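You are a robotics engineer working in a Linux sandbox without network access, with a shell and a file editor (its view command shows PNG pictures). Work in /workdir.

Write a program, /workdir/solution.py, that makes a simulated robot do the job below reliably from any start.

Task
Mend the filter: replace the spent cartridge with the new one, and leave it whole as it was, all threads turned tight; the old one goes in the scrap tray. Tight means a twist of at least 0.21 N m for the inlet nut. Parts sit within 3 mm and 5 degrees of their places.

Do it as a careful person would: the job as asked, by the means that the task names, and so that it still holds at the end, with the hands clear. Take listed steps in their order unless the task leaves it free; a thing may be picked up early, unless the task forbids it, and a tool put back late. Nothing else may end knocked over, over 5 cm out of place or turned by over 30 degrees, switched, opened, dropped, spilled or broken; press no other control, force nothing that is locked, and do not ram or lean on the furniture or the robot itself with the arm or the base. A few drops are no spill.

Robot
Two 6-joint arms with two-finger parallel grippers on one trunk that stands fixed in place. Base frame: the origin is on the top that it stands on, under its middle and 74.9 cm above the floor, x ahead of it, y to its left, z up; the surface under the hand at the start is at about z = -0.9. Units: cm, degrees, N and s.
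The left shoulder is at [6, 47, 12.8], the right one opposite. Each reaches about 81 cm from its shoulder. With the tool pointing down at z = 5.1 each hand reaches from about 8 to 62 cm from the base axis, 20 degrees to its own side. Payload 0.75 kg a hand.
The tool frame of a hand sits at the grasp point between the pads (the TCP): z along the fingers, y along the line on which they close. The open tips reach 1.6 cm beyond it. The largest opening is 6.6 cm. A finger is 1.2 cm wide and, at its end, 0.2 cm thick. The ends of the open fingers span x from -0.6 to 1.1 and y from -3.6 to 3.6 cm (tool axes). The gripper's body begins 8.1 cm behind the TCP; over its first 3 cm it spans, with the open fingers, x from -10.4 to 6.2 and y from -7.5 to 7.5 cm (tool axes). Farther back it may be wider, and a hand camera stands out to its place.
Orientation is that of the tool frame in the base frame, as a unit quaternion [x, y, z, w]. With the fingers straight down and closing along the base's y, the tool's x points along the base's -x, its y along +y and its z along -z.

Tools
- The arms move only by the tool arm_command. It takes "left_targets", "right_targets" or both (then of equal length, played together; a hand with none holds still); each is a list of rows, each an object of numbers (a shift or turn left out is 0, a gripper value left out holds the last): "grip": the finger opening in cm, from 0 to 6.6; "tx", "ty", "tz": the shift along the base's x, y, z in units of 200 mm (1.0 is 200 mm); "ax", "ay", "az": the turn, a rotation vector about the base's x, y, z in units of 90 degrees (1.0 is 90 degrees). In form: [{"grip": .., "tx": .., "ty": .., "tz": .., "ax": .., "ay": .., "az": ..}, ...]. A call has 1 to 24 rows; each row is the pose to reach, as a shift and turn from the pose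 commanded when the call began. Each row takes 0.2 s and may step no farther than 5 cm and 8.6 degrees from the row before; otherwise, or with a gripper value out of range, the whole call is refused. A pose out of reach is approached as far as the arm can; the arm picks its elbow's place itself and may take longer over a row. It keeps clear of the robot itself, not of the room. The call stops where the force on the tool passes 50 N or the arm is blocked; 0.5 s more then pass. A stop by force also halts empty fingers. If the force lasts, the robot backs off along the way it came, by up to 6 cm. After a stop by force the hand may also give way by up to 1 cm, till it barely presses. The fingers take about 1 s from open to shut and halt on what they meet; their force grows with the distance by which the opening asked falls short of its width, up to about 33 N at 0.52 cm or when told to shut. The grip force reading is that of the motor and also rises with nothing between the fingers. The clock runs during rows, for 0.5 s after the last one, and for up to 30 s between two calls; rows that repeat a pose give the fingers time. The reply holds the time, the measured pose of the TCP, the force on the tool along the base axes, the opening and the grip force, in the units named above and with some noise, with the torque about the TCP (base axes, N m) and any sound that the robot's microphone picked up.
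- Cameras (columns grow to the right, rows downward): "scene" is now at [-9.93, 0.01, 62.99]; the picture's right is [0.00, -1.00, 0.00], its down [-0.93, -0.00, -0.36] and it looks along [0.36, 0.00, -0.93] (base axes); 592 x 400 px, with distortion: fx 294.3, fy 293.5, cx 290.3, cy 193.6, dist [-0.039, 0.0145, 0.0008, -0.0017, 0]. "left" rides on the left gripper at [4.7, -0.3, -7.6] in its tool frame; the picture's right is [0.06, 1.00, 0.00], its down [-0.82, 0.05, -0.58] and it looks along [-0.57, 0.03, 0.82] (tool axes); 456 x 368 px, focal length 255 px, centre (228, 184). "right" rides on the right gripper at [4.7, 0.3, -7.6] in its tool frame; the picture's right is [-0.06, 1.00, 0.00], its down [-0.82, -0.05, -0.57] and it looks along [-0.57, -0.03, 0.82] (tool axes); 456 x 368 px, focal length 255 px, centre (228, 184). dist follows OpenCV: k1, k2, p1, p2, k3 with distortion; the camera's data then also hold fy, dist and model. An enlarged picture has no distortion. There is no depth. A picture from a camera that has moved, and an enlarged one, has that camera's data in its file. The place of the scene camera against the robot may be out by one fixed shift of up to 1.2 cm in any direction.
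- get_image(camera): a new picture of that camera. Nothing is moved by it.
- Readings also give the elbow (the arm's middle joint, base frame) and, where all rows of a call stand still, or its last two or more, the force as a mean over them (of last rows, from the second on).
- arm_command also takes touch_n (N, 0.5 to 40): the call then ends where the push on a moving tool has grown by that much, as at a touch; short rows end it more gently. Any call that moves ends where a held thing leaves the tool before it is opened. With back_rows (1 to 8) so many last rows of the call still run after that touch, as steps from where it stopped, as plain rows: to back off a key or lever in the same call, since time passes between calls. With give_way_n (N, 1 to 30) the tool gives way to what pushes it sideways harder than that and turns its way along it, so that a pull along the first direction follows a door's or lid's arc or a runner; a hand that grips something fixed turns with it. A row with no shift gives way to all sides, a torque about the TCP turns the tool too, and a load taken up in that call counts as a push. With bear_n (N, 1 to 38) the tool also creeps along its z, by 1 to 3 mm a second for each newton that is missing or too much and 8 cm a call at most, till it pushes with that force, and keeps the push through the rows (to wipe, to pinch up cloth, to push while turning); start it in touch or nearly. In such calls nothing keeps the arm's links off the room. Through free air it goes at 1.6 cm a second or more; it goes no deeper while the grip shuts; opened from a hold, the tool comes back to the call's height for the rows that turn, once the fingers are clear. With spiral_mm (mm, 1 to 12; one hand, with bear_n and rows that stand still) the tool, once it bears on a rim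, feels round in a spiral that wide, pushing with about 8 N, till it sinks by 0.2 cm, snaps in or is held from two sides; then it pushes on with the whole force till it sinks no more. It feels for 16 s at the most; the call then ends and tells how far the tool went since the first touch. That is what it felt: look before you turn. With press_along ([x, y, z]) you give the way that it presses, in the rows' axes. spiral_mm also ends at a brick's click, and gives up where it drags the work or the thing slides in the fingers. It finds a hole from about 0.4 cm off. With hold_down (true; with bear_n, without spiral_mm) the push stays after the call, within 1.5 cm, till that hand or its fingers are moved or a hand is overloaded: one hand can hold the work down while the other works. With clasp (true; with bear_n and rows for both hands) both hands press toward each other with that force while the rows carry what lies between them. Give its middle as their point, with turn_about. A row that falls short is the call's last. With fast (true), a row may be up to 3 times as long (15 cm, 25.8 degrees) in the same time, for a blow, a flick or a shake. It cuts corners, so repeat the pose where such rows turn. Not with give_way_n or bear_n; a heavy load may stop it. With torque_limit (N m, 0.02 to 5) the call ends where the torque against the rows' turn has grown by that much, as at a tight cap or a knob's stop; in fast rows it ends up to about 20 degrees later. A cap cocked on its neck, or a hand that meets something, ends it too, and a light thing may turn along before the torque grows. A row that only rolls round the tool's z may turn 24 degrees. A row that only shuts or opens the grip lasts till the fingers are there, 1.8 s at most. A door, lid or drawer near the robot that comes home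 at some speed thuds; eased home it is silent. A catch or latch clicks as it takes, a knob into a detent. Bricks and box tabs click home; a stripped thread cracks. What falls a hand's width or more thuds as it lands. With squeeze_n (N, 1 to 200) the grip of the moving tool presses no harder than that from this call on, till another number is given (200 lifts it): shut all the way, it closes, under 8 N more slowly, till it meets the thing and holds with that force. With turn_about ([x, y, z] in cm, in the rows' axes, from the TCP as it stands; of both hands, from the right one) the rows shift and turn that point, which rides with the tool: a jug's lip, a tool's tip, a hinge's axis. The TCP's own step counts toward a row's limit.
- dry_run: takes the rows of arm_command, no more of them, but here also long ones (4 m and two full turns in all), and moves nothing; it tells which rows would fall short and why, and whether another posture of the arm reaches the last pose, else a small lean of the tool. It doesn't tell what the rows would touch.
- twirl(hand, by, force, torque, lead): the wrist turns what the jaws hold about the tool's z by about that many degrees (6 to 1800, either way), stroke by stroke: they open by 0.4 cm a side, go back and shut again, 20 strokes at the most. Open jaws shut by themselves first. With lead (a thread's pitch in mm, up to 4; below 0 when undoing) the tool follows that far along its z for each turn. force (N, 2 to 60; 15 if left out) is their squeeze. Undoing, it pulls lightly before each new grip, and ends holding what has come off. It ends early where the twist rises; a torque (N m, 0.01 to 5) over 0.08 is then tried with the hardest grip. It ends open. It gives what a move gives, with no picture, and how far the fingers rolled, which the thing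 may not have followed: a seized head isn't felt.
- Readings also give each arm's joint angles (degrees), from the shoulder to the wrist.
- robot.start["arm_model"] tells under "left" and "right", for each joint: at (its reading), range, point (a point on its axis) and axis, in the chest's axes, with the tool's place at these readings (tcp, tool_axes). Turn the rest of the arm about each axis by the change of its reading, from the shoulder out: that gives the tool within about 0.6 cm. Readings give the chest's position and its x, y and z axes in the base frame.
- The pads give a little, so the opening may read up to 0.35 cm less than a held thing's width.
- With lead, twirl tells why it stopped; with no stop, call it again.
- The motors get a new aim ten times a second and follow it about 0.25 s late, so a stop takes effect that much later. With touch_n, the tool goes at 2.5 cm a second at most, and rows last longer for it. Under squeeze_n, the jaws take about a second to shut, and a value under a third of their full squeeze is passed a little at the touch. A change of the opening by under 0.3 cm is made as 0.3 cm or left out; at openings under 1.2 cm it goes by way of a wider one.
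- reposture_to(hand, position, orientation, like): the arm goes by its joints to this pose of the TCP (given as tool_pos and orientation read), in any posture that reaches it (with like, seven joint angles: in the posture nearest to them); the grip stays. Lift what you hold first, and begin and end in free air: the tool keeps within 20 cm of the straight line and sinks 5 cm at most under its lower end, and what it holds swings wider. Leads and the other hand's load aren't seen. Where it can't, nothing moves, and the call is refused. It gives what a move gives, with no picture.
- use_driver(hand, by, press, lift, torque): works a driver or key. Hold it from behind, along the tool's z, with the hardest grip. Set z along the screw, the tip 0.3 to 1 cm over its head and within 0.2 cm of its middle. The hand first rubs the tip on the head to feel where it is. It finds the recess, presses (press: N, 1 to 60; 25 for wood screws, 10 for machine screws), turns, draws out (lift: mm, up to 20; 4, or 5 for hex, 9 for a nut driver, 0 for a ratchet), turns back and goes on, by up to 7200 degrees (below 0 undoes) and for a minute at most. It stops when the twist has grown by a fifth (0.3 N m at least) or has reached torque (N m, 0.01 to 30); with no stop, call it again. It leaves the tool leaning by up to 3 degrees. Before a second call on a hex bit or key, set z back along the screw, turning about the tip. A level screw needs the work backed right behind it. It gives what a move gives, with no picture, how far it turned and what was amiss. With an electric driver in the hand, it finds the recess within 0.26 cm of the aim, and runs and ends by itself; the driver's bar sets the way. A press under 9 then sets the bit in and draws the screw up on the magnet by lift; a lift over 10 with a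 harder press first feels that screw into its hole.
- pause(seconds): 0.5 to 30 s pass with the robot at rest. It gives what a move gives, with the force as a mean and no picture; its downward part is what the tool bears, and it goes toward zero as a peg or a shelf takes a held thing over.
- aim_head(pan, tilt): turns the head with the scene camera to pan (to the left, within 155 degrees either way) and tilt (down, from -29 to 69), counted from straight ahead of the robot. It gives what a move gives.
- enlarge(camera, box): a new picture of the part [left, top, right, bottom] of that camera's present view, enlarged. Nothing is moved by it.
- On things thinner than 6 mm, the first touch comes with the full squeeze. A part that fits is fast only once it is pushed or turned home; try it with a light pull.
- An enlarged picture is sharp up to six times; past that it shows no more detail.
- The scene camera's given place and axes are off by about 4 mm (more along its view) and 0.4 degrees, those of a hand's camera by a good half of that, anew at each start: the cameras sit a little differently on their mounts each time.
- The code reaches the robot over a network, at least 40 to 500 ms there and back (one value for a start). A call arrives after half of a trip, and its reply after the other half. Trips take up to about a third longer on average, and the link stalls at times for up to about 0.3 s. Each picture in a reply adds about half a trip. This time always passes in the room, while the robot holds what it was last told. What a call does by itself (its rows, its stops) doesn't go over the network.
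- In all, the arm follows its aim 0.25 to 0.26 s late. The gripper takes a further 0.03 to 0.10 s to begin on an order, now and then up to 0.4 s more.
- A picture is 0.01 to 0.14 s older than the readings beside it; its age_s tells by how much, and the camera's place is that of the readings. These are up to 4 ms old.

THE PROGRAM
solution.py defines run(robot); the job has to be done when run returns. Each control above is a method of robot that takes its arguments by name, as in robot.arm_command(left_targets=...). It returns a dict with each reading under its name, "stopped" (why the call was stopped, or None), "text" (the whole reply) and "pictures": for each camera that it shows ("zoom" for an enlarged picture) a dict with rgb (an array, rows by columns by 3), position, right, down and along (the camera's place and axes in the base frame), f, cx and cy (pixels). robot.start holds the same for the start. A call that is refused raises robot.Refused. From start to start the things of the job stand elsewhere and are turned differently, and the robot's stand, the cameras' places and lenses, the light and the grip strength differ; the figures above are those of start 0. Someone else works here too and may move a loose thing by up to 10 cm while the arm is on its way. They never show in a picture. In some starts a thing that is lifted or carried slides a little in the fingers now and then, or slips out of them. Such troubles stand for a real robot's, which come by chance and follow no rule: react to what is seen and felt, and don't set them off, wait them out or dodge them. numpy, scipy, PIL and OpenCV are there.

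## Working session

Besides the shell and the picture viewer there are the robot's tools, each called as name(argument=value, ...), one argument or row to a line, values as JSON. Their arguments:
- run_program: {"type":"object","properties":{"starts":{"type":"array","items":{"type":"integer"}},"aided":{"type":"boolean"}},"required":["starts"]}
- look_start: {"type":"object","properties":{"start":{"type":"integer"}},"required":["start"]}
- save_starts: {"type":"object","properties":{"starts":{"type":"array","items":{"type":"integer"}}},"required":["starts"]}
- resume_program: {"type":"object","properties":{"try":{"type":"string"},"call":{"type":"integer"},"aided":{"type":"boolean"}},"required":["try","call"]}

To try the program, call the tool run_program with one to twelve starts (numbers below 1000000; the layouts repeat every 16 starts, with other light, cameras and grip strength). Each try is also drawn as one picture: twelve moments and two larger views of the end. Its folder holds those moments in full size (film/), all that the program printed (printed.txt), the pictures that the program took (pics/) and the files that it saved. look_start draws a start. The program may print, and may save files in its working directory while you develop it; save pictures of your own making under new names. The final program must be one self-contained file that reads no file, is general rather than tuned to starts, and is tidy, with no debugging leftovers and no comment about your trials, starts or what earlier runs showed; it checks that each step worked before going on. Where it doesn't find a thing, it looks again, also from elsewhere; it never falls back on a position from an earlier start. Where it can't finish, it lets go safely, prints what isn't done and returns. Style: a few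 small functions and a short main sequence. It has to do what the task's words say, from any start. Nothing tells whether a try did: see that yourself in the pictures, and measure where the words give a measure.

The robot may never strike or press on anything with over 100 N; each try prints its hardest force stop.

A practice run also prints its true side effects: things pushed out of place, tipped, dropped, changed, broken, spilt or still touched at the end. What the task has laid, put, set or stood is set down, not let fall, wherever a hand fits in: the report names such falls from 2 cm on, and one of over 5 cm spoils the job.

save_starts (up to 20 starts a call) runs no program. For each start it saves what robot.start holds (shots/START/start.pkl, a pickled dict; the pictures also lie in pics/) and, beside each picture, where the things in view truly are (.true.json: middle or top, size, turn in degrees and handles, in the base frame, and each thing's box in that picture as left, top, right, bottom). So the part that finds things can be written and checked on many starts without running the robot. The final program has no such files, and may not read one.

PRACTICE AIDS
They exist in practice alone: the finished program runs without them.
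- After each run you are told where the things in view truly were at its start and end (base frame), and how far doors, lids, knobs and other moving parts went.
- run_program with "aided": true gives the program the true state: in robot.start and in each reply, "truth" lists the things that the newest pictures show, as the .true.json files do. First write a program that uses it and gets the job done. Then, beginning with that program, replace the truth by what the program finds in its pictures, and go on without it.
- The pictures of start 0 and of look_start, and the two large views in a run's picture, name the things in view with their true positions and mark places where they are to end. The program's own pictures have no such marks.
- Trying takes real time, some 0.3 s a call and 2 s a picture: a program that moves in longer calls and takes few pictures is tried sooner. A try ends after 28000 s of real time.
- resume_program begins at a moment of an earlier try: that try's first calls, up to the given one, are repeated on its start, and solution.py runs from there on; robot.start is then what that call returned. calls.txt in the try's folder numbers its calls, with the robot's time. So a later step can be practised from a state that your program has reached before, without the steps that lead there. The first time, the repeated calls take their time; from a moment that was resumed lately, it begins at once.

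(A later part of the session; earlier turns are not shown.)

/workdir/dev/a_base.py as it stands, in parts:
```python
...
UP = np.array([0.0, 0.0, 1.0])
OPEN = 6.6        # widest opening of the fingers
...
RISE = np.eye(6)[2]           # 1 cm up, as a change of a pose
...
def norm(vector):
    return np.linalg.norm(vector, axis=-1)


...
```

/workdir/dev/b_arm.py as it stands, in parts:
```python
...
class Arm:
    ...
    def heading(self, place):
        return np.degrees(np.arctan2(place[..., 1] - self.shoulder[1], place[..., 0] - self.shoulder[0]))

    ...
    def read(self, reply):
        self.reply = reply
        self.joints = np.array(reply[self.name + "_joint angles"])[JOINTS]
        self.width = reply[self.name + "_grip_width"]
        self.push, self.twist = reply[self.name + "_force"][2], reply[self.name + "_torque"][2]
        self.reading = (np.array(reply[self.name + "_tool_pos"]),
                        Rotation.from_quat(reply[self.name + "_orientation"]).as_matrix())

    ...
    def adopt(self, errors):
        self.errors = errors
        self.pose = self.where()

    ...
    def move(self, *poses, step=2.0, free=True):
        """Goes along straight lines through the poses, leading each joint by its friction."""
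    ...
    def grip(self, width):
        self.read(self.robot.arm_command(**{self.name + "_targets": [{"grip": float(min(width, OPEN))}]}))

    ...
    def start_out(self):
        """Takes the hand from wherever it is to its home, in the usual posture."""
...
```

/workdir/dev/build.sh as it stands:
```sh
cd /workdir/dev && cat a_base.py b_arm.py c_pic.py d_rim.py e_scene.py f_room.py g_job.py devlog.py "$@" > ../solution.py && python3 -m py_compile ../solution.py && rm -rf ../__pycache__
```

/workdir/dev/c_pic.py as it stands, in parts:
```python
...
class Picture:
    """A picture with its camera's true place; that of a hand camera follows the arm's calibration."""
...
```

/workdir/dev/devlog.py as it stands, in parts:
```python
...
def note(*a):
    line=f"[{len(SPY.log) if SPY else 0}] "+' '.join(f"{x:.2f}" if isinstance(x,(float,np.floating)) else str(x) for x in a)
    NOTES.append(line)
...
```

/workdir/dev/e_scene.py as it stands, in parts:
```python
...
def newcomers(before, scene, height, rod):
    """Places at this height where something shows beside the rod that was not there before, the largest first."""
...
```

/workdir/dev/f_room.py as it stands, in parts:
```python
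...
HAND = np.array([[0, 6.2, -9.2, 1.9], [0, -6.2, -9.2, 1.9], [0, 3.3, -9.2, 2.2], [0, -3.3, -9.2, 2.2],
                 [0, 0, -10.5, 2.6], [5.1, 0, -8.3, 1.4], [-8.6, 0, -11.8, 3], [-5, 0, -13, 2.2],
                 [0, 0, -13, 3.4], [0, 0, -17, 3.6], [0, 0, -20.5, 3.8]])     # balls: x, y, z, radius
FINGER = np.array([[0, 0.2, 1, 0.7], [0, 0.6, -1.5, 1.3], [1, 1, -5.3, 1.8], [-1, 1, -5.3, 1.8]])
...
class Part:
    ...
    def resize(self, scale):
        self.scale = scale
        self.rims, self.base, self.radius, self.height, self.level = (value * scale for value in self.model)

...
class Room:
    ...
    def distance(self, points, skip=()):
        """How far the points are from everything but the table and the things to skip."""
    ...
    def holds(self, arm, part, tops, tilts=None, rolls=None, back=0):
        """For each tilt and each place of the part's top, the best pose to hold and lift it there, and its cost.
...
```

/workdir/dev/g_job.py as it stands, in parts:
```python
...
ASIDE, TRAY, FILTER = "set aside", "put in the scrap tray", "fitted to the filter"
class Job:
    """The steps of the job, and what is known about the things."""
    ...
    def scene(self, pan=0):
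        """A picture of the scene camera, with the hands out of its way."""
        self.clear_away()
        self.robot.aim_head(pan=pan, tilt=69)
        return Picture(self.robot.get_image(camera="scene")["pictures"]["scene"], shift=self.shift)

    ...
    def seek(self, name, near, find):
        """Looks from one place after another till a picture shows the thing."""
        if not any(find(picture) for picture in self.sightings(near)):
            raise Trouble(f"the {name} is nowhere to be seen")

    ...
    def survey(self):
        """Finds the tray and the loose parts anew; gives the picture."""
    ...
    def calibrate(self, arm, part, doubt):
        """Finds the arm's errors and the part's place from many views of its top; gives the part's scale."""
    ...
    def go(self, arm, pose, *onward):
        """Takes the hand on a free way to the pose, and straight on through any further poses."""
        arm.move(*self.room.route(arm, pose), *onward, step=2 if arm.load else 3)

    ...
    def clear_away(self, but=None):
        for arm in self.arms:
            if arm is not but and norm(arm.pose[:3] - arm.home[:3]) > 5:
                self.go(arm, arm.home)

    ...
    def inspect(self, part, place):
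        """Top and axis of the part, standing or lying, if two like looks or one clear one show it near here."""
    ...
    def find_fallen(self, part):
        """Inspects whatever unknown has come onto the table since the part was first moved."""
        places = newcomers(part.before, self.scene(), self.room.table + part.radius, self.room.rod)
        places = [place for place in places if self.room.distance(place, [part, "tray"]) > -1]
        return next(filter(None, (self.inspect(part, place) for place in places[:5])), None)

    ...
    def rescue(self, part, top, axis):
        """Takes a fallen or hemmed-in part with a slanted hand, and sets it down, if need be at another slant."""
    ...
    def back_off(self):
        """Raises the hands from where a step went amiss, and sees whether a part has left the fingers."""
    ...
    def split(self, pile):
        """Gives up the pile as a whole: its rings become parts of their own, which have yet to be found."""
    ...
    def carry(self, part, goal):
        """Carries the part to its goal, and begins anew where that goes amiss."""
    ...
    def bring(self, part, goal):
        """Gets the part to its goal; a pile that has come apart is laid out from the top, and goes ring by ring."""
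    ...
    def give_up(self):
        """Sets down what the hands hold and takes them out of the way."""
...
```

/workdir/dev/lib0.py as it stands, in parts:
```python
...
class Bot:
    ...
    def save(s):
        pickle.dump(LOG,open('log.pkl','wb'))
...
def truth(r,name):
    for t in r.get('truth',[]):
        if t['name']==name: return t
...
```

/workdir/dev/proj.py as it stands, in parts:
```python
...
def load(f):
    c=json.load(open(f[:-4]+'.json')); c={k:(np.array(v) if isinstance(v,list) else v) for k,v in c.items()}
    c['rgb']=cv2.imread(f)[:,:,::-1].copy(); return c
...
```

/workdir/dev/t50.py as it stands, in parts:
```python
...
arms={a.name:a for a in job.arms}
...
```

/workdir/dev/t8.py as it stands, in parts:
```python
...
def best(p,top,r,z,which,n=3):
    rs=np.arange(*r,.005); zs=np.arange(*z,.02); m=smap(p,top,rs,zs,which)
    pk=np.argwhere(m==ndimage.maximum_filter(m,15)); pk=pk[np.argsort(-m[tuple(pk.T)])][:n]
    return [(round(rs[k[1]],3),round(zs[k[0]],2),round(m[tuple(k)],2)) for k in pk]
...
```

```bash
cd /workdir/dev && cat > x_roll.py <<'E'

# experiment: a part is laid on its side and rolled against an arm's plate, and its place forgotten
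def _run(robot):
    job=Job(robot); room=job.room
    for arm in job.arms: arm.start_out()
    job.seek("filter", None, job.locate_filter)
    chaos=np.random.default_rng(int(robot.start['pictures']['scene']['rgb'].sum()))
    kind=chaos.choice(['new','nut','far','ring'],p=[.3,.3,.25,.15]); arm=job.worker
    if kind in('nut','ring'): job.bring(job.nut,ASIDE); part=job.nut
    else: part=job.new; part.before=job.survey()
    if kind=='ring':
        job.bring(job.housing,ASIDE); job.bring(job.pile,ASIDE); job.split(job.pile)
        for part in job.rings[:int(chaos.integers(1,4))]: job.carry(part,ASIDE)
    if kind=='far':
        arm=[a for a in job.arms if a is not arm][0]; job.clear_away(but=arm); job.calibrate(arm,part,0.4)
    side=np.sign(arm.shoulder[1])
    seen=job.inspect(part,part.top-part.height/2*UP) if part is job.new and kind!='far' else None
    if seen: part.top=seen[0]
    picks,cost=room.holds(arm,part,[part.top+(part.depth-max(part.depth+0.9,0.3))*UP],[50,-40],None,1.2)
    k=cost[:,0].argmin(); pick=picks[k,0]; last=[-40,50][k]; best=[]
    for _ in range(60):
        x=chaos.uniform(1,13) if kind!='far' else chaos.uniform(15,26); yaw=chaos.uniform(-15,15)+chaos.choice([0,180])
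        top=np.array([x,side*(22 if kind!='far' else 28),room.table+part.height])
        p,c=room.holds(arm,part,[top],[last],[(yaw-arm.heading(top)+180)%360-180],1.2)
        lane=room.distance(np.array([[x,side*y,room.table+1] for y in (17,20,23,26,29)]),[part]).min()
        best.append((c[0,0]/4+10*max(4-lane,0)+chaos.uniform(0,10),p[0,0],top,yaw))
    c,put,top,yaw=min(best,key=lambda b:b[0]); print(kind,part.name,end='; ')
    if not np.isfinite(c+cost.min()): return print('no setup')
    put[2]=room.table+part.radius+1.2*np.cos(np.radians(last))
    job.turns=lambda *a:[(0,arm,pick,put,part.top,UP,2*part.radius)]
    with suppress(Missed): job.rescue(part,part.top,UP)
    del job.turns
    job.back_off(); part.top=None
    if kind!='far':
        f=job.find_fallen(part)
        if f:
            mid=f[0]-part.height/2*f[1]; d=np.cross(UP,f[1]); d*=np.sign(d[1]*side)/norm(d)
            a=np.r_[(mid-(part.radius+1.5)*d)[:2],room.table+2.4,0,0,0]
            a[3]=(np.degrees(np.arctan2(f[1][1],f[1][0]))-arm.heading(a)+90)%180-90
            with suppress(Missed):
                job.go(arm,a+7*RISE); arm.grip(0); arm.move(a); arm.move(a+np.r_[5*d,0,0,0],step=3)
            arm.move(arm.pose+8*RISE); arm.grip(OPEN); robot.pause(seconds=3)
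    else:
        job.clear_away(); arm.calibrated=False; arm.adopt(np.zeros(12))
    part.top=None; job.scene(); note('DROP roll',part.name,put,SPY.truth.get(part.name,{}).get('centre'))
    print(SPY.truth.get(part.name,{}).get('centre'),end=' ')
    try: job.carry(part,ASIDE); print('done',part.top.round(1)); job.scene()
    except Trouble as t: print('Stopped',t); job.give_up()
E
cd .. && sh dev/build.sh x_roll.py && echo ok
```

```text
ok
```

run_program(
  starts=[500,501,502,503,504,505,506,507,508,509,510,511],
  aided=true,
)

```text
start 500: the program ran to its end; ended at 405 s after 168 calls; force stops 0; side effects: none; picture: runs/099_start500/film.png
truly, at the start (base frame, cm): new cartridge middle [8.3, -9.4, 1.8], turned 59.0 degrees; filter housing middle [10.7, 9.0, 8.7], turned -96.0 degrees; inlet nut middle [10.7, 9.0, 14.9], turned -139.0 degrees; scrap top [4.3, -25.5, 0.4], turned -96.0 degrees; leaflet middle [35.3, -0.8, 13.3], turned -84.0 degrees; scrap tray middle [4.3, -25.5, 1.8], turned -96.0 degrees
truly, at the end (base frame, cm): new cartridge middle [-3.7, 16.7, 1.8], turned -95.0 degrees; filter housing middle [10.7, 9.0, 8.7], turned -96.0 degrees; inlet nut middle [10.7, 9.0, 14.9], turned -139.0 degrees; scrap top [4.3, -25.5, 0.4], turned -96.0 degrees; scrap tray middle [4.3, -25.5, 1.8], turned -96.0 degrees
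far new cartridge; [19.6, -28.7, 2.1] done [-3.2 16.5  3.6]

start 501: the program ran to its end; ended at 1151 s after 469 calls; force stops 0; side effects: none; picture: runs/099_start501/film.png
truly, at the start (base frame, cm): new cartridge middle [27.8, 7.3, 0.9], turned -83.0 degrees; filter housing middle [19.8, 11.9, 7.6], turned -93.0 degrees; inlet nut middle [19.8, 11.9, 13.7], turned 64.0 degrees; scrap top [15.2, -22.9, -0.6], turned -93.0 degrees; leaflet middle [43.9, -2.3, 11.5], turned -89.0 degrees; scrap tray middle [15.2, -22.9, 0.7], turned -93.0 degrees
truly, at the end (base frame, cm): outlet screen middle [19.8, 11.9, 3.5], turned -93.0 degrees; new cartridge middle [27.8, 7.3, 0.9], turned -83.0 degrees; mineral bead cup middle [8.9, 26.7, 0.0], turned -136.0 degrees; sediment pad middle [11.8, 27.0, 1.2], turned -104.0 degrees; inlet screen middle [0.8, 27.9, -0.5], turned 171.0 degrees; filter housing middle [21.0, 28.0, 3.6], turned -76.0 degrees; inlet nut middle [5.0, 17.9, 0.3], turned -109.0 degrees; spent cartridge middle [19.8, 11.9, 5.8], turned -93.0 degrees; scrap top [15.2, -22.9, -0.6], turned -93.0 degrees; scrap tray middle [15.2, -22.9, 0.7], turned -93.0 degrees
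ring sediment pad; [11.8, 27.0, 1.2] Stopped the sediment pad is nowhere to be seen

start 502: the program ran to its end; ended at 821 s after 365 calls; force stops 0; side effects: none; picture: runs/099_start502/film.png
truly, at the start (base frame, cm): new cartridge middle [12.8, -8.5, 1.2], turned -123.0 degrees; filter housing middle [12.6, 12.6, 8.2], turned -100.0 degrees; inlet nut middle [12.6, 12.6, 14.5], turned -37.0 degrees; scrap top [3.7, -21.4, -0.3], turned -100.0 degrees; leaflet middle [39.3, 14.1, 12.4], turned -118.0 degrees
truly, at the end (base frame, cm): new cartridge middle [-2.5, 13.1, 1.2], turned -149.0 degrees; filter housing middle [12.5, 12.6, 8.2], turned -100.0 degrees; inlet nut middle [12.6, 12.6, 14.5], turned -37.0 degrees; scrap top [3.7, -21.4, -0.3], turned -100.0 degrees; leaflet middle [39.3, 14.1, 12.4], turned -118.0 degrees
new new cartridge; [5.5, 33.3, 1.5] done [-1.8 13.   2.9]

start 503: the program ran to its end; ended at 330 s after 139 calls; force stops 0; side effects: none; picture: runs/099_start503/film.png
truly, at the start (base frame, cm): new cartridge middle [23.7, 7.1, 1.7], turned -136.0 degrees; filter housing middle [13.4, 8.3, 8.6], turned -78.0 degrees; inlet nut middle [13.4, 8.3, 14.6], turned 46.0 degrees; scrap top [22.2, -12.8, 0.3], turned -163.0 degrees; leaflet middle [45.1, 18.4, 13.7], turned -73.0 degrees; scrap tray middle [22.2, -12.8, 1.5], turned -163.0 degrees
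truly, at the end (base frame, cm): 
new new cartridge; [2.5, 28.5, 2.1] done [19.7 24.5  3.6]

start 504: the program ran to its end; ended at 613 s after 246 calls; force stops 0; side effects: none; picture: runs/099_start504/film.png
truly, at the start (base frame, cm): new cartridge middle [17.5, 6.9, 1.8], turned -60.0 degrees; filter housing middle [13.8, -11.4, 8.8], turned 100.0 degrees; inlet nut middle [13.8, -11.4, 14.8], turned 40.0 degrees; scrap top [10.4, 23.6, 0.4], turned 100.0 degrees; scrap tray middle [10.4, 23.6, 1.7], turned 100.0 degrees
truly, at the end (base frame, cm): new cartridge middle [28.9, 3.6, 1.8], turned 73.0 degrees; filter housing middle [13.8, -11.4, 8.8], turned 100.0 degrees; inlet nut middle [13.8, -11.4, 14.8], turned 40.0 degrees; scrap top [10.4, 23.6, 0.4], turned 100.0 degrees; scrap tray middle [10.4, 23.6, 1.7], turned 100.0 degrees
far new cartridge; [24.1, 27.5, 2.2] done [29.5  4.   3.7]

start 505: the program ran to its end; ended at 1109 s after 493 calls; force stops 0; side effects: none; picture: runs/099_start505/film.png
truly, at the start (base frame, cm): new cartridge middle [5.6, -9.0, 0.9], turned -131.0 degrees; filter housing middle [8.6, 4.4, 7.5], turned -93.0 degrees; inlet nut middle [8.6, 4.4, 13.3], turned 14.0 degrees; scrap top [1.7, -23.3, -0.5], turned -102.0 degrees
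truly, at the end (base frame, cm): outlet screen middle [8.6, 4.4, 3.5], turned -93.0 degrees; new cartridge middle [5.6, -9.0, 0.9], turned -131.0 degrees; mineral bead cup middle [-7.9, 17.2, 0.1], turned -81.0 degrees; sediment pad middle [-9.3, -10.6, -0.3], turned -161.0 degrees; inlet screen middle [-5.8, 25.8, -0.4], turned -81.0 degrees; filter housing middle [10.3, 25.5, 3.6], turned -55.0 degrees; inlet nut middle [-7.6, 20.7, 0.3], turned 132.0 degrees; spent cartridge middle [8.6, 4.4, 5.8], turned -93.0 degrees; scrap top [1.7, -23.3, -0.5], turned -102.0 degrees
ring sediment pad; [6.3, 21.5, 1.2] done [ -9.2 -10.5  -0.1]

start 506: the program ran to its end; ended at 320 s after 133 calls; force stops 0; side effects: none; picture: runs/099_start506/film.png
truly, at the start (base frame, cm): new cartridge middle [11.0, 4.1, 1.1], turned 127.0 degrees; filter housing middle [20.3, 10.6, 7.7], turned -96.0 degrees; inlet nut middle [20.3, 10.6, 13.4], turned 51.0 degrees; scrap top [7.6, -17.1, -0.2], turned 76.0 degrees; leaflet middle [39.9, -4.1, 12.5], turned -98.0 degrees
truly, at the end (base frame, cm): new cartridge middle [8.4, 22.7, 1.1], turned -10.0 degrees; filter housing middle [20.3, 10.6, 7.7], turned -96.0 degrees; inlet nut middle [20.3, 10.6, 13.4], turned 51.0 degrees; scrap top [7.6, -17.1, -0.2], turned 76.0 degrees
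new new cartridge; [6.3, 27.9, 1.4] done [ 7.9 22.7  2.9]

start 507: the program ran to its end; ended at 943 s after 425 calls; force stops 0; side effects: none; picture: runs/099_start507/film.png
truly, at the start (base frame, cm): new cartridge middle [15.0, -9.4, 1.2], turned 27.0 degrees; filter housing middle [11.9, 10.8, 7.9], turned -85.0 degrees; inlet nut middle [11.9, 10.8, 13.8], turned 128.0 degrees; scrap top [12.2, -24.3, -0.2], turned -85.0 degrees; leaflet middle [35.8, 9.7, 12.8], turned -75.0 degrees; scrap tray middle [12.2, -24.3, 1.1], turned -85.0 degrees
truly, at the end (base frame, cm): outlet screen middle [11.9, 10.8, 3.8], turned -85.0 degrees; new cartridge middle [15.0, -9.4, 1.2], turned 27.0 degrees; mineral bead cup middle [-3.7, 14.0, 0.3], turned -140.0 degrees; sediment pad middle [-3.7, 14.1, 1.8], turned -140.0 degrees; inlet screen middle [5.6, 26.5, 1.4], turned -95.0 degrees; filter housing middle [10.7, 26.9, 3.9], turned -89.0 degrees; inlet nut middle [0.3, 22.1, 0.6], turned -168.0 degrees; spent cartridge middle [11.9, 10.8, 6.1], turned -85.0 degrees; scrap top [12.2, -24.3, -0.2], turned -85.0 degrees; scrap tray middle [12.2, -24.3, 1.1], turned -85.0 degrees; leaflet middle [35.8, 9.7, 12.8], turned -75.0 degrees
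ring inlet screen; [5.6, 26.5, 1.4] Stopped the inlet screen is nowhere to be seen
While letting go, the right hand cannot reach [-0.2 12.6 19.8].

start 508: the program ran to its end; ended at 591 s after 328 calls; force stops 0; side effects: none; picture: runs/099_start508/film.png
truly, at the start (base frame, cm): new cartridge middle [-4.9, -14.2, 0.9], turned 50.0 degrees; filter housing middle [5.1, 9.0, 7.7], turned -93.0 degrees; inlet nut middle [5.1, 9.0, 13.5], turned -93.0 degrees; scrap top [0.4, -25.8, -0.5], turned -93.0 degrees; leaflet middle [24.5, 9.2, 12.8], turned -102.0 degrees; scrap tray middle [0.4, -25.8, 0.8], turned -93.0 degrees
truly, at the end (base frame, cm): new cartridge middle [-4.9, -14.2, 0.9], turned 50.0 degrees; filter housing middle [5.1, 9.0, 7.7], turned -93.0 degrees; inlet nut middle [-1.4, 24.8, 0.3], turned 177.0 degrees; scrap top [0.4, -25.8, -0.5], turned -93.0 degrees; leaflet middle [24.5, 9.2, 12.8], turned -102.0 degrees
nut inlet nut; [10.4, 26.2, 0.6] done [-1.7 24.8  1.5]

start 509: the program ran to its end; ended at 431 s after 172 calls; force stops 0; side effects: none; picture: runs/099_start509/film.png
truly, at the start (base frame, cm): new cartridge middle [21.3, -5.0, 1.2], turned -69.0 degrees; filter housing middle [13.2, 5.4, 7.8], turned -102.0 degrees; inlet nut middle [13.2, 5.4, 13.5], turned -5.0 degrees; scrap top [2.9, -28.1, -0.1], turned -102.0 degrees; leaflet middle [45.1, -2.5, 12.3], turned -102.0 degrees; scrap tray middle [2.9, -28.1, 1.2], turned -102.0 degrees
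truly, at the end (base frame, cm): 
new new cartridge; [9.5, 33.7, 1.5] done [19.7 20.4  2.9]

start 510: the program ran to its end; ended at 3276 s after 1205 calls; force stops 0; side effects: none; picture: runs/099_start510/film.png
truly, at the start (base frame, cm): new cartridge middle [18.6, 11.9, 1.0], turned 135.0 degrees; filter housing middle [12.1, -9.1, 7.7], turned 102.0 degrees; inlet nut middle [12.1, -9.1, 13.6], turned 7.0 degrees; scrap top [8.0, 25.8, -0.4], turned 102.0 degrees; scrap tray middle [8.0, 25.8, 1.0], turned 102.0 degrees
truly, at the end (base frame, cm): outlet screen middle [12.1, -9.1, 3.7], turned 102.0 degrees; new cartridge middle [18.6, 11.9, 1.0], turned 135.0 degrees; mineral bead cup middle [23.3, 2.5, 0.1], turned 145.0 degrees; sediment pad middle [-2.5, -13.9, -0.2], turned 158.0 degrees; inlet screen middle [25.8, -17.8, -0.3], turned 77.0 degrees; filter housing middle [11.9, -25.6, 3.8], turned 95.0 degrees; inlet nut middle [1.9, -21.6, 0.4], turned 171.0 degrees; spent cartridge middle [12.1, -9.1, 5.9], turned 102.0 degrees; scrap top [8.0, 25.8, -0.4], turned 102.0 degrees; scrap tray middle [8.0, 25.8, 1.0], turned 102.0 degrees
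ring bead cup; None done [23.4  2.3  1.3]

start 511: the program ran to its end; ended at 394 s after 165 calls; force stops 0; side effects: none; picture: runs/099_start511/film.png
truly, at the start (base frame, cm): new cartridge middle [24.9, 11.4, 1.3], turned 72.0 degrees; filter housing middle [14.9, 10.0, 8.0], turned -101.0 degrees; inlet nut middle [14.9, 10.0, 13.7], turned -101.0 degrees; scrap top [5.3, -23.8, -0.1], turned -101.0 degrees; leaflet middle [42.1, -2.1, 12.4], turned -114.0 degrees; scrap tray middle [5.3, -23.8, 1.2], turned -101.0 degrees
truly, at the end (base frame, cm): new cartridge middle [17.4, -5.4, 1.3], turned 23.0 degrees; filter housing middle [14.9, 10.0, 8.0], turned -101.0 degrees; inlet nut middle [14.9, 10.0, 13.7], turned -101.0 degrees; scrap top [5.3, -23.8, -0.1], turned -101.0 degrees; scrap tray middle [5.3, -23.8, 1.2], turned -101.0 degrees
far new cartridge; [18.6, -28.3, 1.7] done [16.8 -5.2  3. ]
```

```bash
cd /workdir && cp dev/final_v6.py solution.py
```

```text
(no output)
```

```bash
cd /workdir && for s in 501 507; do echo == $s; sed -n '/DROP roll/,$p' runs/099_start$s/notes.txt | grep -v "spot\| low " | cut -c1-200 | head -48; done; echo == 510;  grep "DROP\|MISSED\|plan" runs/099_start510/notes.txt | cut -c1-190 | tail -50
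```

```text
== 501
[300] DROP roll sediment pad [ 9.17 22.08  1.96 76.03 50.    0.  ] [11.8, 27.0, 1.2]
[310] LOCATED bead cup [ 7.94 26.5   0.98]
[317] views 341 5.22
[317] route [-1.21 -4.27 -3.8 ] [ 7.96 -0.43 10.52] 3.39 -0.64 2.75
[319] fallen sediment pad [ 9.2  25.76  1.19] [ 9.3  29.82  3.52] [0.29 0.96 0.02] 0.17
[322] fallen sediment pad [ 9.2  25.76  1.19] [10.41 27.42  1.25] [-0.62  0.66 -0.42] 0.35
[324] fallen sediment pad [ 9.2  25.76  1.19] [10.65 27.22  0.83] [-0.97  0.24 -0.02] 0.50
[326] fallen sediment pad [ 9.2  25.76  1.19] [12.07 26.63  0.97] [ 0.97 -0.22  0.12] 0.55
[326] route [ 3.86 -3.74 -0.41] [-2.25 -0.8  -1.64] 3.79 -1.98 2.54
[329] fallen sediment pad [ 9.2  25.76  1.19] [10.29 27.19  0.89] [-0.96  0.27 -0.02] 0.53
[333] fallen sediment pad [ 9.2  25.76  1.19] [11.12 25.93  2.69] [ 0.97 -0.17  0.16] 0.30
[333] route [0.7  0.15 0.23] [-3.5  -2.81 -0.03] 3.53 1.14 3.28
[336] fallen sediment pad [ 9.2  25.76  1.19] [11.25 26.73  0.85] [ 0.97 -0.24  0.03] 0.57
[338] fallen sediment pad [ 9.2  25.76  1.19] [10.26 27.06  1.  ] [-0.97  0.25 -0.03] 0.51
[338] route [-1.62 -0.99 -0.25] [0.93 0.66 1.74] 3.37 2.07 3.01
[341] fallen sediment pad [ 9.2  25.76  1.19] [10.64 28.23  1.14] [-0.69  0.55 -0.47] 0.35
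[343] fallen sediment pad [ 9.2  25.76  1.19] [10.67 27.08  0.92] [-0.98  0.21 -0.  ] 0.55
[345] fallen sediment pad [ 9.2  25.76  1.19] [10.62 27.01  0.9 ] [-0.98  0.22 -0.01] 0.54
[347] fallen sediment pad [ 9.2  25.76  1.19] [13.59 26.27  1.11] [-0.78  0.3  -0.55] 0.23
[347] views 515 5.61
[347] route [-0.24 -2.25  2.91] [ 1.32 -2.4  -2.34] 2.43 0.16 2.43
[350] fallen sediment pad [-0.29 26.65  1.19] [-3.65 26.66  0.13] [ 0.46 -0.04 -0.89] 0.13
[352] fallen sediment pad [-0.29 26.65  1.19] [ 1.11 26.07  1.95] [-0.74  0.67 -0.07] 0.19
[352] route [-1.18 -1.31 -0.11] [ 4.47 -6.79  0.87] 4.79 -1.45 2.95
[355] fallen sediment pad [-0.29 26.65  1.19] [-1.76 28.09  1.  ] [ 0.82  0.35 -0.46] 0.10
[355] route [ 5.55 -8.73  0.36] [-1.39 -1.39 -0.35] 4.79 -3.19 2.73
[358] fallen sediment pad [-0.29 26.65  1.19] [ 1.95 26.26  2.47] [-0.8   0.58 -0.14] 0.13
[360] fallen sediment pad [-0.29 26.65  1.19] [-2.95 30.16  1.35] [ 0.71 -0.42 -0.56] 0.20
[360] route [-3.84  1.15  0.98] [ 4.92 -3.79  1.48] 4.67 0.86 3.03
[364] fallen sediment pad [-0.29 26.65  1.19] [ 0.56 29.51  2.41] [-0.85  0.13 -0.5 ] 0.08
[366] fallen sediment pad [-0.29 26.65  1.19] [-1.59 27.37  1.07] [ 0.75  0.38 -0.55] 0.04
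[368] fallen sediment pad [-0.29 26.65  1.19] [-0.13 31.22  1.82] [0.4  0.89 0.22] 0.11
[371] fallen sediment pad [-0.29 26.65  1.19] [ 3.41 27.4   3.71] [ 0.96 -0.11  0.24] 0.03
[374] fallen sediment pad [-0.29 26.65  1.19] [-0.94 26.66  1.  ] [ 0.57  0.68 -0.47] 0.09
[376] fallen sediment pad [-0.29 26.65  1.19] [-3.27 25.5   3.17] [ 0.1   0.96 -0.27] 0.11
[376] route [ 0.4  -2.35  1.57] [-2.75  1.68  0.7 ] 3.08 1.97 2.87
[379] fallen sediment pad [-0.29 26.65  1.19] [-1.32 31.57  1.34] [0.07 0.98 0.17] 0.15
[379] views 118 3.12
[379] route [11.21  0.69  3.64] [-2.63  9.13  1.75] 3.23 -2.25 2.88
[382] fallen sediment pad [25.3   7.14  1.19] [27.72  9.87  1.68] [0.35 0.94 0.  ] 0.19
[382] route [-0.21 -1.78  0.82] [-0.15  0.2   0.43] 3.23 2.42 3.05
[385] fallen sediment pad [25.3   7.14  1.19] [22.92  6.1   0.93] [0.17 0.99 0.02] 0.15
[385] route [1.42 2.03 1.22] [ 0.   -1.46  0.94] 4.66 1.53 2.71
[388] fallen sediment pad [25.3   7.14  1.19] [26.83  7.84  1.04] [-0.74 -0.52 -0.42] 0.12
[388] route [-1.46 -4.49  0.93] [4.76 2.84 4.33] 4.66 0.06 2.56
[391] fallen sediment pad [25.3   7.14  1.19] [22.54  4.73  2.76] [-0.9  -0.2  -0.38] 0.19
[393] fallen sediment pad [25.3   7.14  1.19] [22.94  5.62  2.24] [-0.92 -0.14 -0.36] 0.18
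[393] route [9.53 3.54 5.05] [ 1.72 -6.25  3.77] 3.19 -2.06 2.84
== 507
[315] DROP roll inlet screen [ 4.   22.06  2.15 88.63 50.    0.  ] [5.6, 26.5, 1.4]
[324] LOCATED sediment pad [-3.72 14.26  0.37]
[334] views 641 6.09
[334] route [-5.48 -7.18 -4.  ] [4.74 2.7  3.95] 5.69 0.96 3.08
[336] fallen inlet screen [-3.48 13.22  1.38] [-3.48 13.22  1.66] [0. 0. 1.] 0.00
[338] fallen inlet screen [-3.48 13.22  1.38] [-3.48 13.22  1.66] [0. 0. 1.] -0.00
[341] fallen inlet screen [-3.48 13.22  1.38] [-3.48 13.22  1.66] [0. 0. 1.] 0.00
[343] fallen inlet screen [-3.48 13.22  1.38] [-3.48 13.22  1.66] [0. 0. 1.] 0.00
[345] fallen inlet screen [-3.48 13.22  1.38] [-3.48 13.22  1.66] [0. 0. 1.] 0.00
[347] fallen inlet screen [-3.48 13.22  1.38] [-3.48 13.22  1.66] [0. 0. 1.] 0.00
[350] fallen inlet screen [-3.48 13.22  1.38] [-3.48 13.22  1.66] [0. 0. 1.] 0.00
[350] route [-1.35  1.87  0.79] [-0.25 -0.04  2.67] 3.09 1.79 3.09
[352] fallen inlet screen [-3.48 13.22  1.38] [-3.48 13.22  1.66] [0. 0. 1.] -0.00
[352] route [-1.67  0.71  0.98] [ 0.19 -0.17  2.41] 3.42 1.25 2.81
[354] fallen inlet screen [-3.48 13.22  1.38] [-3.48 13.22  1.66] [0. 0. 1.] 0.00
[356] fallen inlet screen [-3.48 13.22  1.38] [-3.48 13.22  1.66] [0. 0. 1.] 0.00
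[358] fallen inlet screen [-3.48 13.22  1.38] [-3.48 13.22  1.66] [0. 0. 1.] 0.00
[358] route [2.52 1.32 0.46] [-2.02 -0.05  2.24] 3.05 1.90 2.97
[361] fallen inlet screen [-3.48 13.22  1.38] [-3.48 13.22  1.66] [0. 0. 1.] -0.00
[361] route [2.81 0.88 3.5 ] [-5.87 -8.18 -4.  ] 3.05 0.37 3.05
[378] views 1213 10.44
[401] views 70 0.40
[401] route [-2.1   8.17 -1.39] [ 9.34 -1.08  0.5 ] 1.30 -1.18 1.30
[407] route [ 9.9   0.95 -2.56] [ 6.42 -0.34 -1.06] 1.19 0.52 1.19
[423] route [ 10.28 -14.    -3.2 ] [-3.25  7.98 -2.43] -2.07 -2.07 -2.07
[425] cpu 223.53
== 510
[46] plan inlet nut [1.68] right [12.29 -9.38 14.65  0.    0.    0.  ] [  2.   -22.     1.37   0.     0.     0.  ] True
[146] plan housing [1.69] right [12.29 -9.38 10.83  0.    0.    0.  ] [ 12.   -26.     6.77   0.     0.     0.  ] True
[171] plan pile of rings [3.23] right [12.29 -9.38 10.06  0.    0.    0.  ] [ 30.   -36.     1.54   0.     0.     0.  ] True
[215] plan inlet screen [4.28] right [ 30.09 -35.91   4.07   0.     0.     0.  ] [ 26.   -18.     1.26   0.     0.     0.  ] True
[254] plan sediment pad [4.97] right [ 30.1  -35.93   2.99   0.     0.     0.  ] [ -2.   -14.     1.36  30.     0.     0.  ] True
[330] plan turn bead cup 0 1 right [ 30.88 -35.54   1.12   0.   -40.     0.  ] [  6.22 -21.82   2.26 -98.97  50.     0.  ] 4.31
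[376] DROP roll bead cup [  6.22 -21.82   2.26 -98.97  50.     0.  ] None
[406] plan turn bead cup 55.68 7 right [  5.26 -29.76   2.38 -97.61  25.     0.  ] [24.    2.    2.58 30.   25.    0.  ] 4.31
[408] MISSED the right hand did not get there (out of reach)
[459] plan turn bead cup 72.10 6 right [  5.75 -29.78   2.45 -97.81   0.     0.  ] [24.    2.    2.69 30.    0.    0.  ] 4.31
[461] MISSED the right hand did not get there (out of reach)
[489] plan turn bead cup 80.19 5 right [  5.9  -29.92   2.33 -96.07  25.     0.  ] [  38.    -28.      2.58 -150.     25.      0.  ] 4.31
[491] MISSED the right hand did not get there (out of reach)
[544] plan turn bead cup 71.27 6 right [  5.78 -29.82   2.45 -97.63   0.     0.  ] [24.    2.    2.69 30.    0.    0.  ] 4.31
[546] MISSED the right hand did not get there (out of reach)
[607] plan turn bead cup 76.47 6 right [  5.78 -29.81   2.43 -95.77  25.     0.  ] [  38.    -28.      2.58 -150.     25.      0.  ] 4.31
[609] MISSED the right hand did not get there (out of reach)
[667] plan turn bead cup 80.09 5 right [  5.85 -29.91   2.46 -97.92   0.     0.  ] [24.    2.    2.69 30.    0.    0.  ] 4.31
[669] MISSED the right hand did not get there (out of reach)
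[722] plan turn bead cup 71.69 6 right [  5.31 -29.67   2.33 -97.66  25.     0.  ] [24.    2.    2.58 30.   25.    0.  ] 4.31
[725] MISSED the right hand did not get there (out of reach)
[784] plan turn bead cup 64.33 4 right [  5.35 -29.79   2.35 -97.43  25.     0.  ] [24.    2.    2.58 30.   25.    0.  ] 4.31
[786] MISSED the right hand did not get there (out of reach)
[839] plan turn bead cup 79.94 6 right [  5.23 -29.75   2.42 -97.98  25.     0.  ] [24.    2.    2.58 30.   25.    0.  ] 4.31
[841] MISSED the right hand did not get there (out of reach)
[897] plan turn bead cup 64.86 6 right [  5.3  -29.8    2.36 -97.51  25.     0.  ] [24.    2.    2.58 30.   25.    0.  ] 4.31
[899] MISSED the right hand did not get there (out of reach)
[958] plan turn bead cup 69.11 6 right [  5.27 -29.72   2.34 -97.73  25.     0.  ] [24.    2.    2.58 30.   25.    0.  ] 4.31
[960] MISSED the right hand did not get there (out of reach)
[1014] plan turn bead cup 68.67 6 right [  5.8  -29.76   2.46 -97.4    0.     0.  ] [24.    2.    2.69 30.    0.    0.  ] 4.31
[1034] MISSED the bead cup is not where it was
[1097] plan turn bead cup 42.83 40 right [24.84  1.98  2.6  31.52  0.    0.  ] [24.    2.    2.69 30.    0.    0.  ] 4.31
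[1117] MISSED the bead cup is not where it was
[1180] plan turn bead cup 28.59 35 right [24.14  1.56  2.29 30.11 50.    0.  ] [ 24.    2.    1.5 -90.  -40.    0. ] 4.31
```

```bash
cd /workdir/dev && grep -A1 "calibrate" ../runs/099_start510/notes.txt | cut -c1-200; python3 - <<'E'
from t50 import *
s,log=pickle.load(open('/workdir/runs/099_start510/log.pkl','rb'))
arm=arms['right']
finger = FINGER + [0, OPEN / 2, 0, 0]
balls = np.vstack([HAND, finger, finger * [1, -1, 1, 1]])
for i,(a,k,r) in enumerate(log):
    if 'out of reach' in r.get('text',''):
        arm.read(r); p,R=arm.reading; P=p+balls[:,:3]@R.T; g=room.distance(P)-balls[:,3]; b=g.argmin()
        print(i,len(k['right_targets']),re.findall(r'\(row.*',r['text']),p,balls[b],norm(P[b,:2]-[6,-47]).round(1),P[b,2].round(1),g[b].round(2))
E
cd ..; ls runs/099_start507/pics/*scene.png | tail -8 | tr '\n' ' '; python3 - <<'E'
import glob
from PIL import Image
f=sorted(glob.glob('/workdir/runs/099_start507/pics/*scene.png'))[-4]
Image.open(f).crop((110,170,330,320)).resize((1100,750),Image.LANCZOS).save('/workdir/pics/m.png')
E
```

```text
[40] calibrate right [ 1.61 -0.17 -0.01 -4.3  -0.65  3.71  0.04  0.12 -0.17 -0.04  0.04  0.06 12.29 -9.38 15.1   1.03] 
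    [0.62 1.09 1.04 0.68 0.83 1.63 0.46 0.65 2.26 1.73 0.43 0.64]
407 6 ["(row 2: the arm would meet the robot's body; short by 1.0 cm and 0.0 degrees)"] [  3.82 -30.68   5.67] [ 0.  -3.9 -1.5  1.3] 12.9 7.3 0.38
460 6 ["(row 5: the arm would meet the robot's body; short by 0.6 cm and 0.0 degrees)"] [  5.15 -29.94   3.35] [-1.  -4.3 -5.3  1.8] 12.7 8.7 -0.29
490 6 ["(row 1: the arm would meet the robot's body; short by 0.5 cm and 0.0 degrees)"] [  4.53 -30.91   6.32] [ 0.  -3.9 -1.5  1.3] 12.5 7.9 0.02
545 6 ["(row 5: the arm would meet the robot's body; short by 0.6 cm and 0.0 degrees)"] [  5.13 -29.99   3.42] [-1.  -4.3 -5.3  1.8] 12.7 8.7 -0.31
608 6 ["(row 2: the arm would meet the robot's body; short by 1.3 cm and 0.0 degrees)"] [  4.3  -30.72   5.93] [ 0.  -3.9 -1.5  1.3] 12.7 7.5 0.23
668 6 ["(row 3: the arm would meet the robot's body; short by 0.6 cm and 0.0 degrees)"] [  5.16 -30.13   4.48] [-1.  -4.3 -5.3  1.8] 12.5 9.8 -0.02
724 6 ["(row 2: the arm would meet the robot's body; short by 0.6 cm and 0.0 degrees)"] [  3.84 -30.58   5.17] [ 0.  -3.9 -1.5  1.3] 13.0 6.8 0.49
785 6 ["(row 2: the arm would meet the robot's body; short by 0.9 cm and 0.0 degrees)"] [  3.98 -30.66   5.58] [ 0.  -3.9 -1.5  1.3] 12.9 7.2 0.36
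840 6 ["(row 2: the arm would meet the robot's body; short by 0.9 cm and 0.0 degrees)"] [  3.78 -30.62   5.55] [ 0.  -3.9 -1.5  1.3] 13.0 7.2 0.45
898 6 ["(row 2: the arm would meet the robot's body; short by 1.2 cm and 0.0 degrees)"] [  3.95 -30.76   5.79] [ 0.  -3.9 -1.5  1.3] 12.8 7.4 0.29
959 6 ["(row 2: the arm would meet the robot's body; short by 1.0 cm and 0.0 degrees)"] [  3.91 -30.66   5.62] [ 0.  -3.9 -1.5  1.3] 12.9 7.2 0.37
runs/099_start507/pics/303_scene.png runs/099_start507/pics/359_scene.png runs/099_start507/pics/361_scene.png runs/099_start507/pics/373_scene.png runs/099_start507/pics/378_scene.png runs/099_start507/pics/412_scene.png runs/099_start507/pics/417_scene.png runs/099_start507/pics/422_scene.png 
```

View /workdir/pics/m.png

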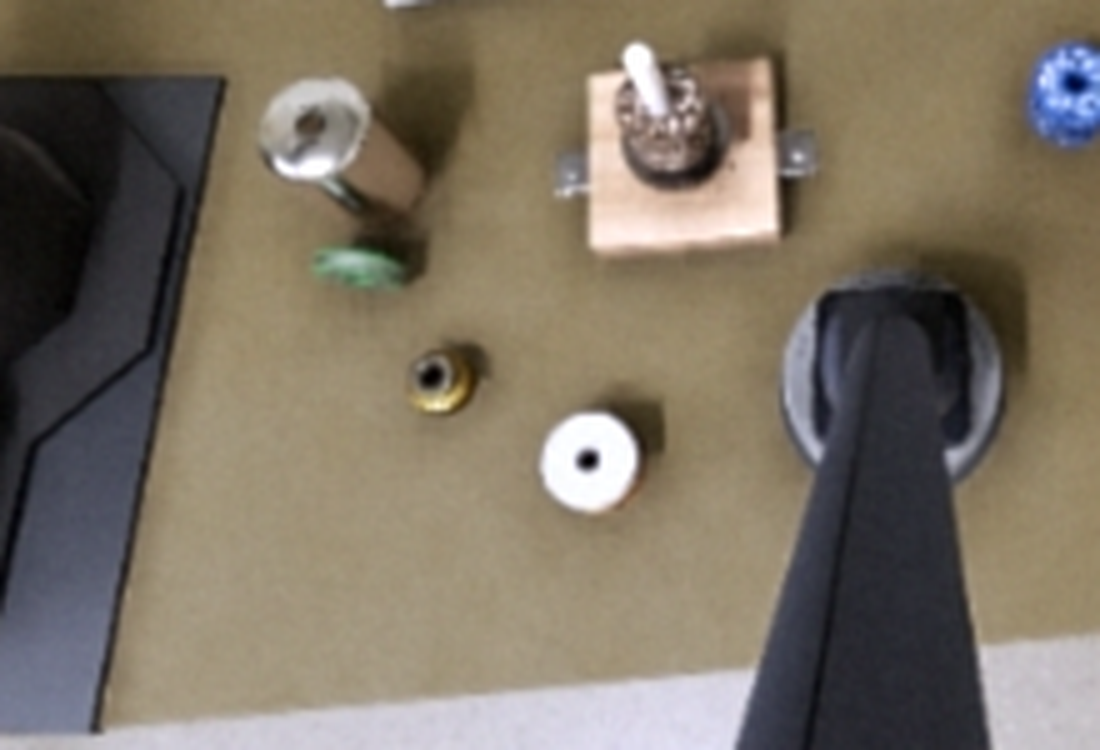

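```bash
cd /workdir/dev && grep "chart\|plan pile\|plan housing" ../runs/099_start507/notes.txt | cut -c1-150; ls ../runs/099_start507/pics/*scene.png | xargs -n1 basename | tr '\n' ' '; cat > t53.py <<'E'
from t50 import *
import json
from PIL import Image
def P(f,shift=0):
    j=json.load(open(f[:-4]+'.json')); j['rgb']=np.array(Image.open(f).convert('RGB')); return Picture(j,shift=shift)
if __name__=='__main__':
    S=sorted(glob.glob('/workdir/runs/099_start507/pics/*scene.png'))
    before,scene=P(S[6]),P(S[-4]); print(S[6])
    old, new = (np.sqrt(cv2.GaussianBlur(picture.rgb, (0, 0), 0.8) + 4) for picture in (before, scene))
    near = np.ones((3, 3))
    change = norm(np.maximum(np.maximum(new - cv2.dilate(old, near), cv2.erode(old, near) - new), 0))
    sharp = norm(cv2.morphologyEx(new, cv2.MORPH_GRADIENT, near))
    np.set_printoptions(precision=1)
    print(change[216:230,171:196]); print(sharp[216:230,171:196])
    print(newcomers(before,scene,1.4,np.array([11.9,10.8,13.5])))
E
python3 t53.py
```

```text
[9] chart 1.03 [0. 0. 0.] -0.50 [ 12.21 -23.23  -0.1 ]
[41] chart 1.01 [-0.76 -0.6   0.34] -0.75 [ 11.67 -24.05  -0.35]
[150] plan housing [1.87] left [11.58 10.6  10.58  0.    0.    0.  ] [10.   26.    6.58  0.    0.    0.  ] True
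[174] plan pile of rings [2.64] left [11.58 10.6   9.83  0.    0.    0.  ] [ -4.    14.     1.41 -30.     0.     0.  ] True
000_scene.png 008_scene.png 011_scene.png 054_scene.png 056_scene.png 178_scene.png 203_scene.png 233_scene.png 235_scene.png 247_scene.png 303_scene.png 359_scene.png 361_scene.png 373_scene.png 378_scene.png 412_scene.png 417_scene.png 422_scene.png /workdir/runs/099_start507/pics/203_scene.png
[[0.2 0.3 0.5 0.6 0.7 0.8 0.9 0.9 1.3 2.2 3.4 4.3 5.  5.5 5.7 5.7 5.6 5.2 4.5 3.7 3.  2.3 1.6 1.4 1.3]
 [0.3 0.3 0.5 0.8 0.8 0.9 1.1 1.2 1.7 2.9 4.4 5.5 6.  6.5 6.6 6.5 6.3 5.8 5.1 4.4 3.8 3.3 3.2 3.2 2.6]
 [0.3 0.4 0.6 0.8 0.9 0.9 1.1 1.2 1.8 3.2 4.8 5.8 6.5 7.2 7.4 7.4 7.5 7.1 6.7 6.2 5.8 5.5 5.5 5.  3.3]
 [0.5 0.5 0.6 0.7 0.8 0.8 0.8 0.8 1.  1.8 3.  4.  5.1 6.3 7.3 8.  8.8 8.8 8.6 8.2 7.7 7.2 6.9 5.7 3.6]
 [0.6 0.6 0.8 0.9 1.1 1.5 2.  2.4 2.4 2.  1.5 1.4 2.1 3.3 4.5 6.1 8.  8.9 9.2 9.1 8.3 7.6 7.1 5.9 3.6]
 [0.7 0.8 1.1 1.2 1.6 2.5 3.4 4.  4.2 4.1 3.8 3.1 2.2 1.6 1.6 2.8 4.9 6.5 7.8 8.5 8.1 7.4 7.  5.9 3.6]
 [0.7 0.8 1.1 1.3 1.8 2.6 3.4 4.  4.3 4.3 4.1 3.7 2.9 2.3 1.6 1.4 2.4 3.8 5.4 6.9 7.4 7.3 7.  5.9 3.5]
 [0.6 0.6 1.  1.3 1.7 2.  2.4 2.8 3.1 3.1 3.2 3.  2.4 1.9 1.4 1.3 1.9 2.8 4.1 5.6 6.8 7.3 7.  5.6 3.2]
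 [0.5 0.6 0.8 1.1 1.2 1.3 1.4 1.7 1.8 1.9 2.1 2.1 1.8 1.5 1.4 1.6 2.2 3.  4.1 5.5 6.7 7.1 6.4 4.7 2.7]
 [0.5 0.5 0.6 0.8 1.  1.2 1.3 1.5 1.8 1.9 1.7 1.7 1.6 1.5 1.5 1.7 2.3 3.3 4.4 5.5 6.3 6.  4.7 3.2 1.9]
 [0.4 0.5 0.5 0.6 0.8 1.  1.1 1.4 1.8 1.9 1.6 1.5 1.4 1.4 1.5 1.7 2.  2.7 3.6 4.5 4.9 4.2 2.9 2.  1.4]
 [0.4 0.5 0.6 0.6 0.8 0.9 0.9 1.1 1.4 1.5 1.4 1.4 1.5 1.5 1.6 1.6 1.6 1.9 2.4 3.  3.1 2.6 1.9 1.5 1.3]
 [0.4 0.6 0.7 0.7 0.8 0.8 0.9 1.  1.2 1.4 1.4 1.5 1.7 1.7 1.7 1.6 1.5 1.5 1.7 2.  2.  1.8 1.5 1.3 1.2]
 [0.4 0.5 0.7 0.7 0.8 0.8 0.8 0.9 1.1 1.4 1.4 1.5 1.7 1.8 1.6 1.6 1.5 1.4 1.5 1.5 1.4 1.3 1.1 1.  0.9]]
[[ 0.1  0.3  0.5  0.6  0.6  0.7  0.9  1.4  2.5  3.7  4.2  3.9  3.1  2.3  2.   1.7  1.2  1.5  1.8  1.9  2.   2.4  2.6  2.8  2.8]
 [ 0.2  0.4  0.6  0.8  0.9  1.   1.1  1.6  2.7  3.8  4.1  3.8  3.3  2.7  2.4  2.3  1.9  2.1  2.5  2.7  2.9  3.   3.1  3.3  3.7]
 [ 0.3  0.6  0.9  1.1  1.4  1.6  1.9  2.5  3.7  4.8  4.9  4.5  4.1  3.3  2.5  2.2  1.6  2.   2.6  2.9  3.2  3.1  3.   3.6  4.2]
 [ 0.4  0.8  1.2  1.8  2.5  3.2  3.8  4.6  6.1  7.8  8.5  8.6  8.3  7.3  6.2  5.3  3.8  2.   1.6  2.   2.4  2.3  2.3  3.6  4.4]
 [ 0.5  0.9  1.1  1.8  2.7  3.6  4.3  5.2  6.4  7.8  8.8  9.6 10.   9.8  9.5  9.1  7.5  5.3  3.3  1.8  1.9  1.8  2.2  3.8  4.6]
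 [ 0.6  1.   1.2  1.8  2.4  2.7  2.8  2.5  2.9  3.8  4.9  6.1  7.   7.5  8.2  9.2  9.1  7.9  6.2  4.3  2.6  1.9  2.4  4.1  4.8]
 [ 0.9  1.3  1.5  1.8  2.3  2.2  2.2  2.   1.7  1.5  1.7  2.6  3.3  3.7  4.5  5.8  6.8  7.2  6.9  5.4  3.6  2.1  2.7  4.4  5. ]
 [ 0.9  1.3  1.4  1.5  2.1  2.9  3.5  3.7  3.5  3.4  3.2  2.9  2.9  2.4  2.2  2.9  3.7  4.5  5.   4.3  2.9  2.   3.5  5.1  5.1]
 [ 0.8  1.   1.2  1.7  2.2  2.6  3.1  3.5  3.6  3.6  3.5  2.9  2.6  2.3  2.1  2.3  2.5  2.6  3.2  3.3  2.5  3.3  4.8  5.8  5.1]
 [ 0.6  0.9  1.2  1.4  1.5  1.5  1.8  2.1  2.3  2.7  2.6  2.   1.8  1.7  1.5  1.8  2.2  2.7  3.1  3.5  3.3  4.7  5.7  5.5  4.2]
 [ 0.5  0.8  1.   1.2  1.2  1.   1.1  1.4  1.3  1.6  1.9  1.6  1.6  1.6  1.3  1.5  2.2  3.1  3.9  4.2  4.   4.8  5.   3.9  2.6]
 [ 0.5  0.6  0.7  0.9  0.9  0.8  0.9  1.3  1.3  1.4  1.7  1.7  1.7  1.7  1.4  1.1  1.6  2.4  3.2  3.5  3.5  3.8  3.3  2.1  1.4]
 [ 0.5  0.6  0.7  0.7  0.7  0.6  0.7  0.9  1.   1.   1.   1.1  1.1  1.   0.9  0.8  0.8  1.3  1.8  2.   2.1  2.3  1.9  1.3  1. ]
 [ 0.5  0.6  0.6  0.6  0.6  0.5  0.5  0.6  0.8  0.7  0.5  0.7  0.7  0.6  0.7  0.7  0.5  0.6  0.8  1.   1.1  1.2  1.2  0.9  0.9]]
[array([10.4, 27.2,  1.4]), array([-2.8, 13.7,  1.4])]
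```

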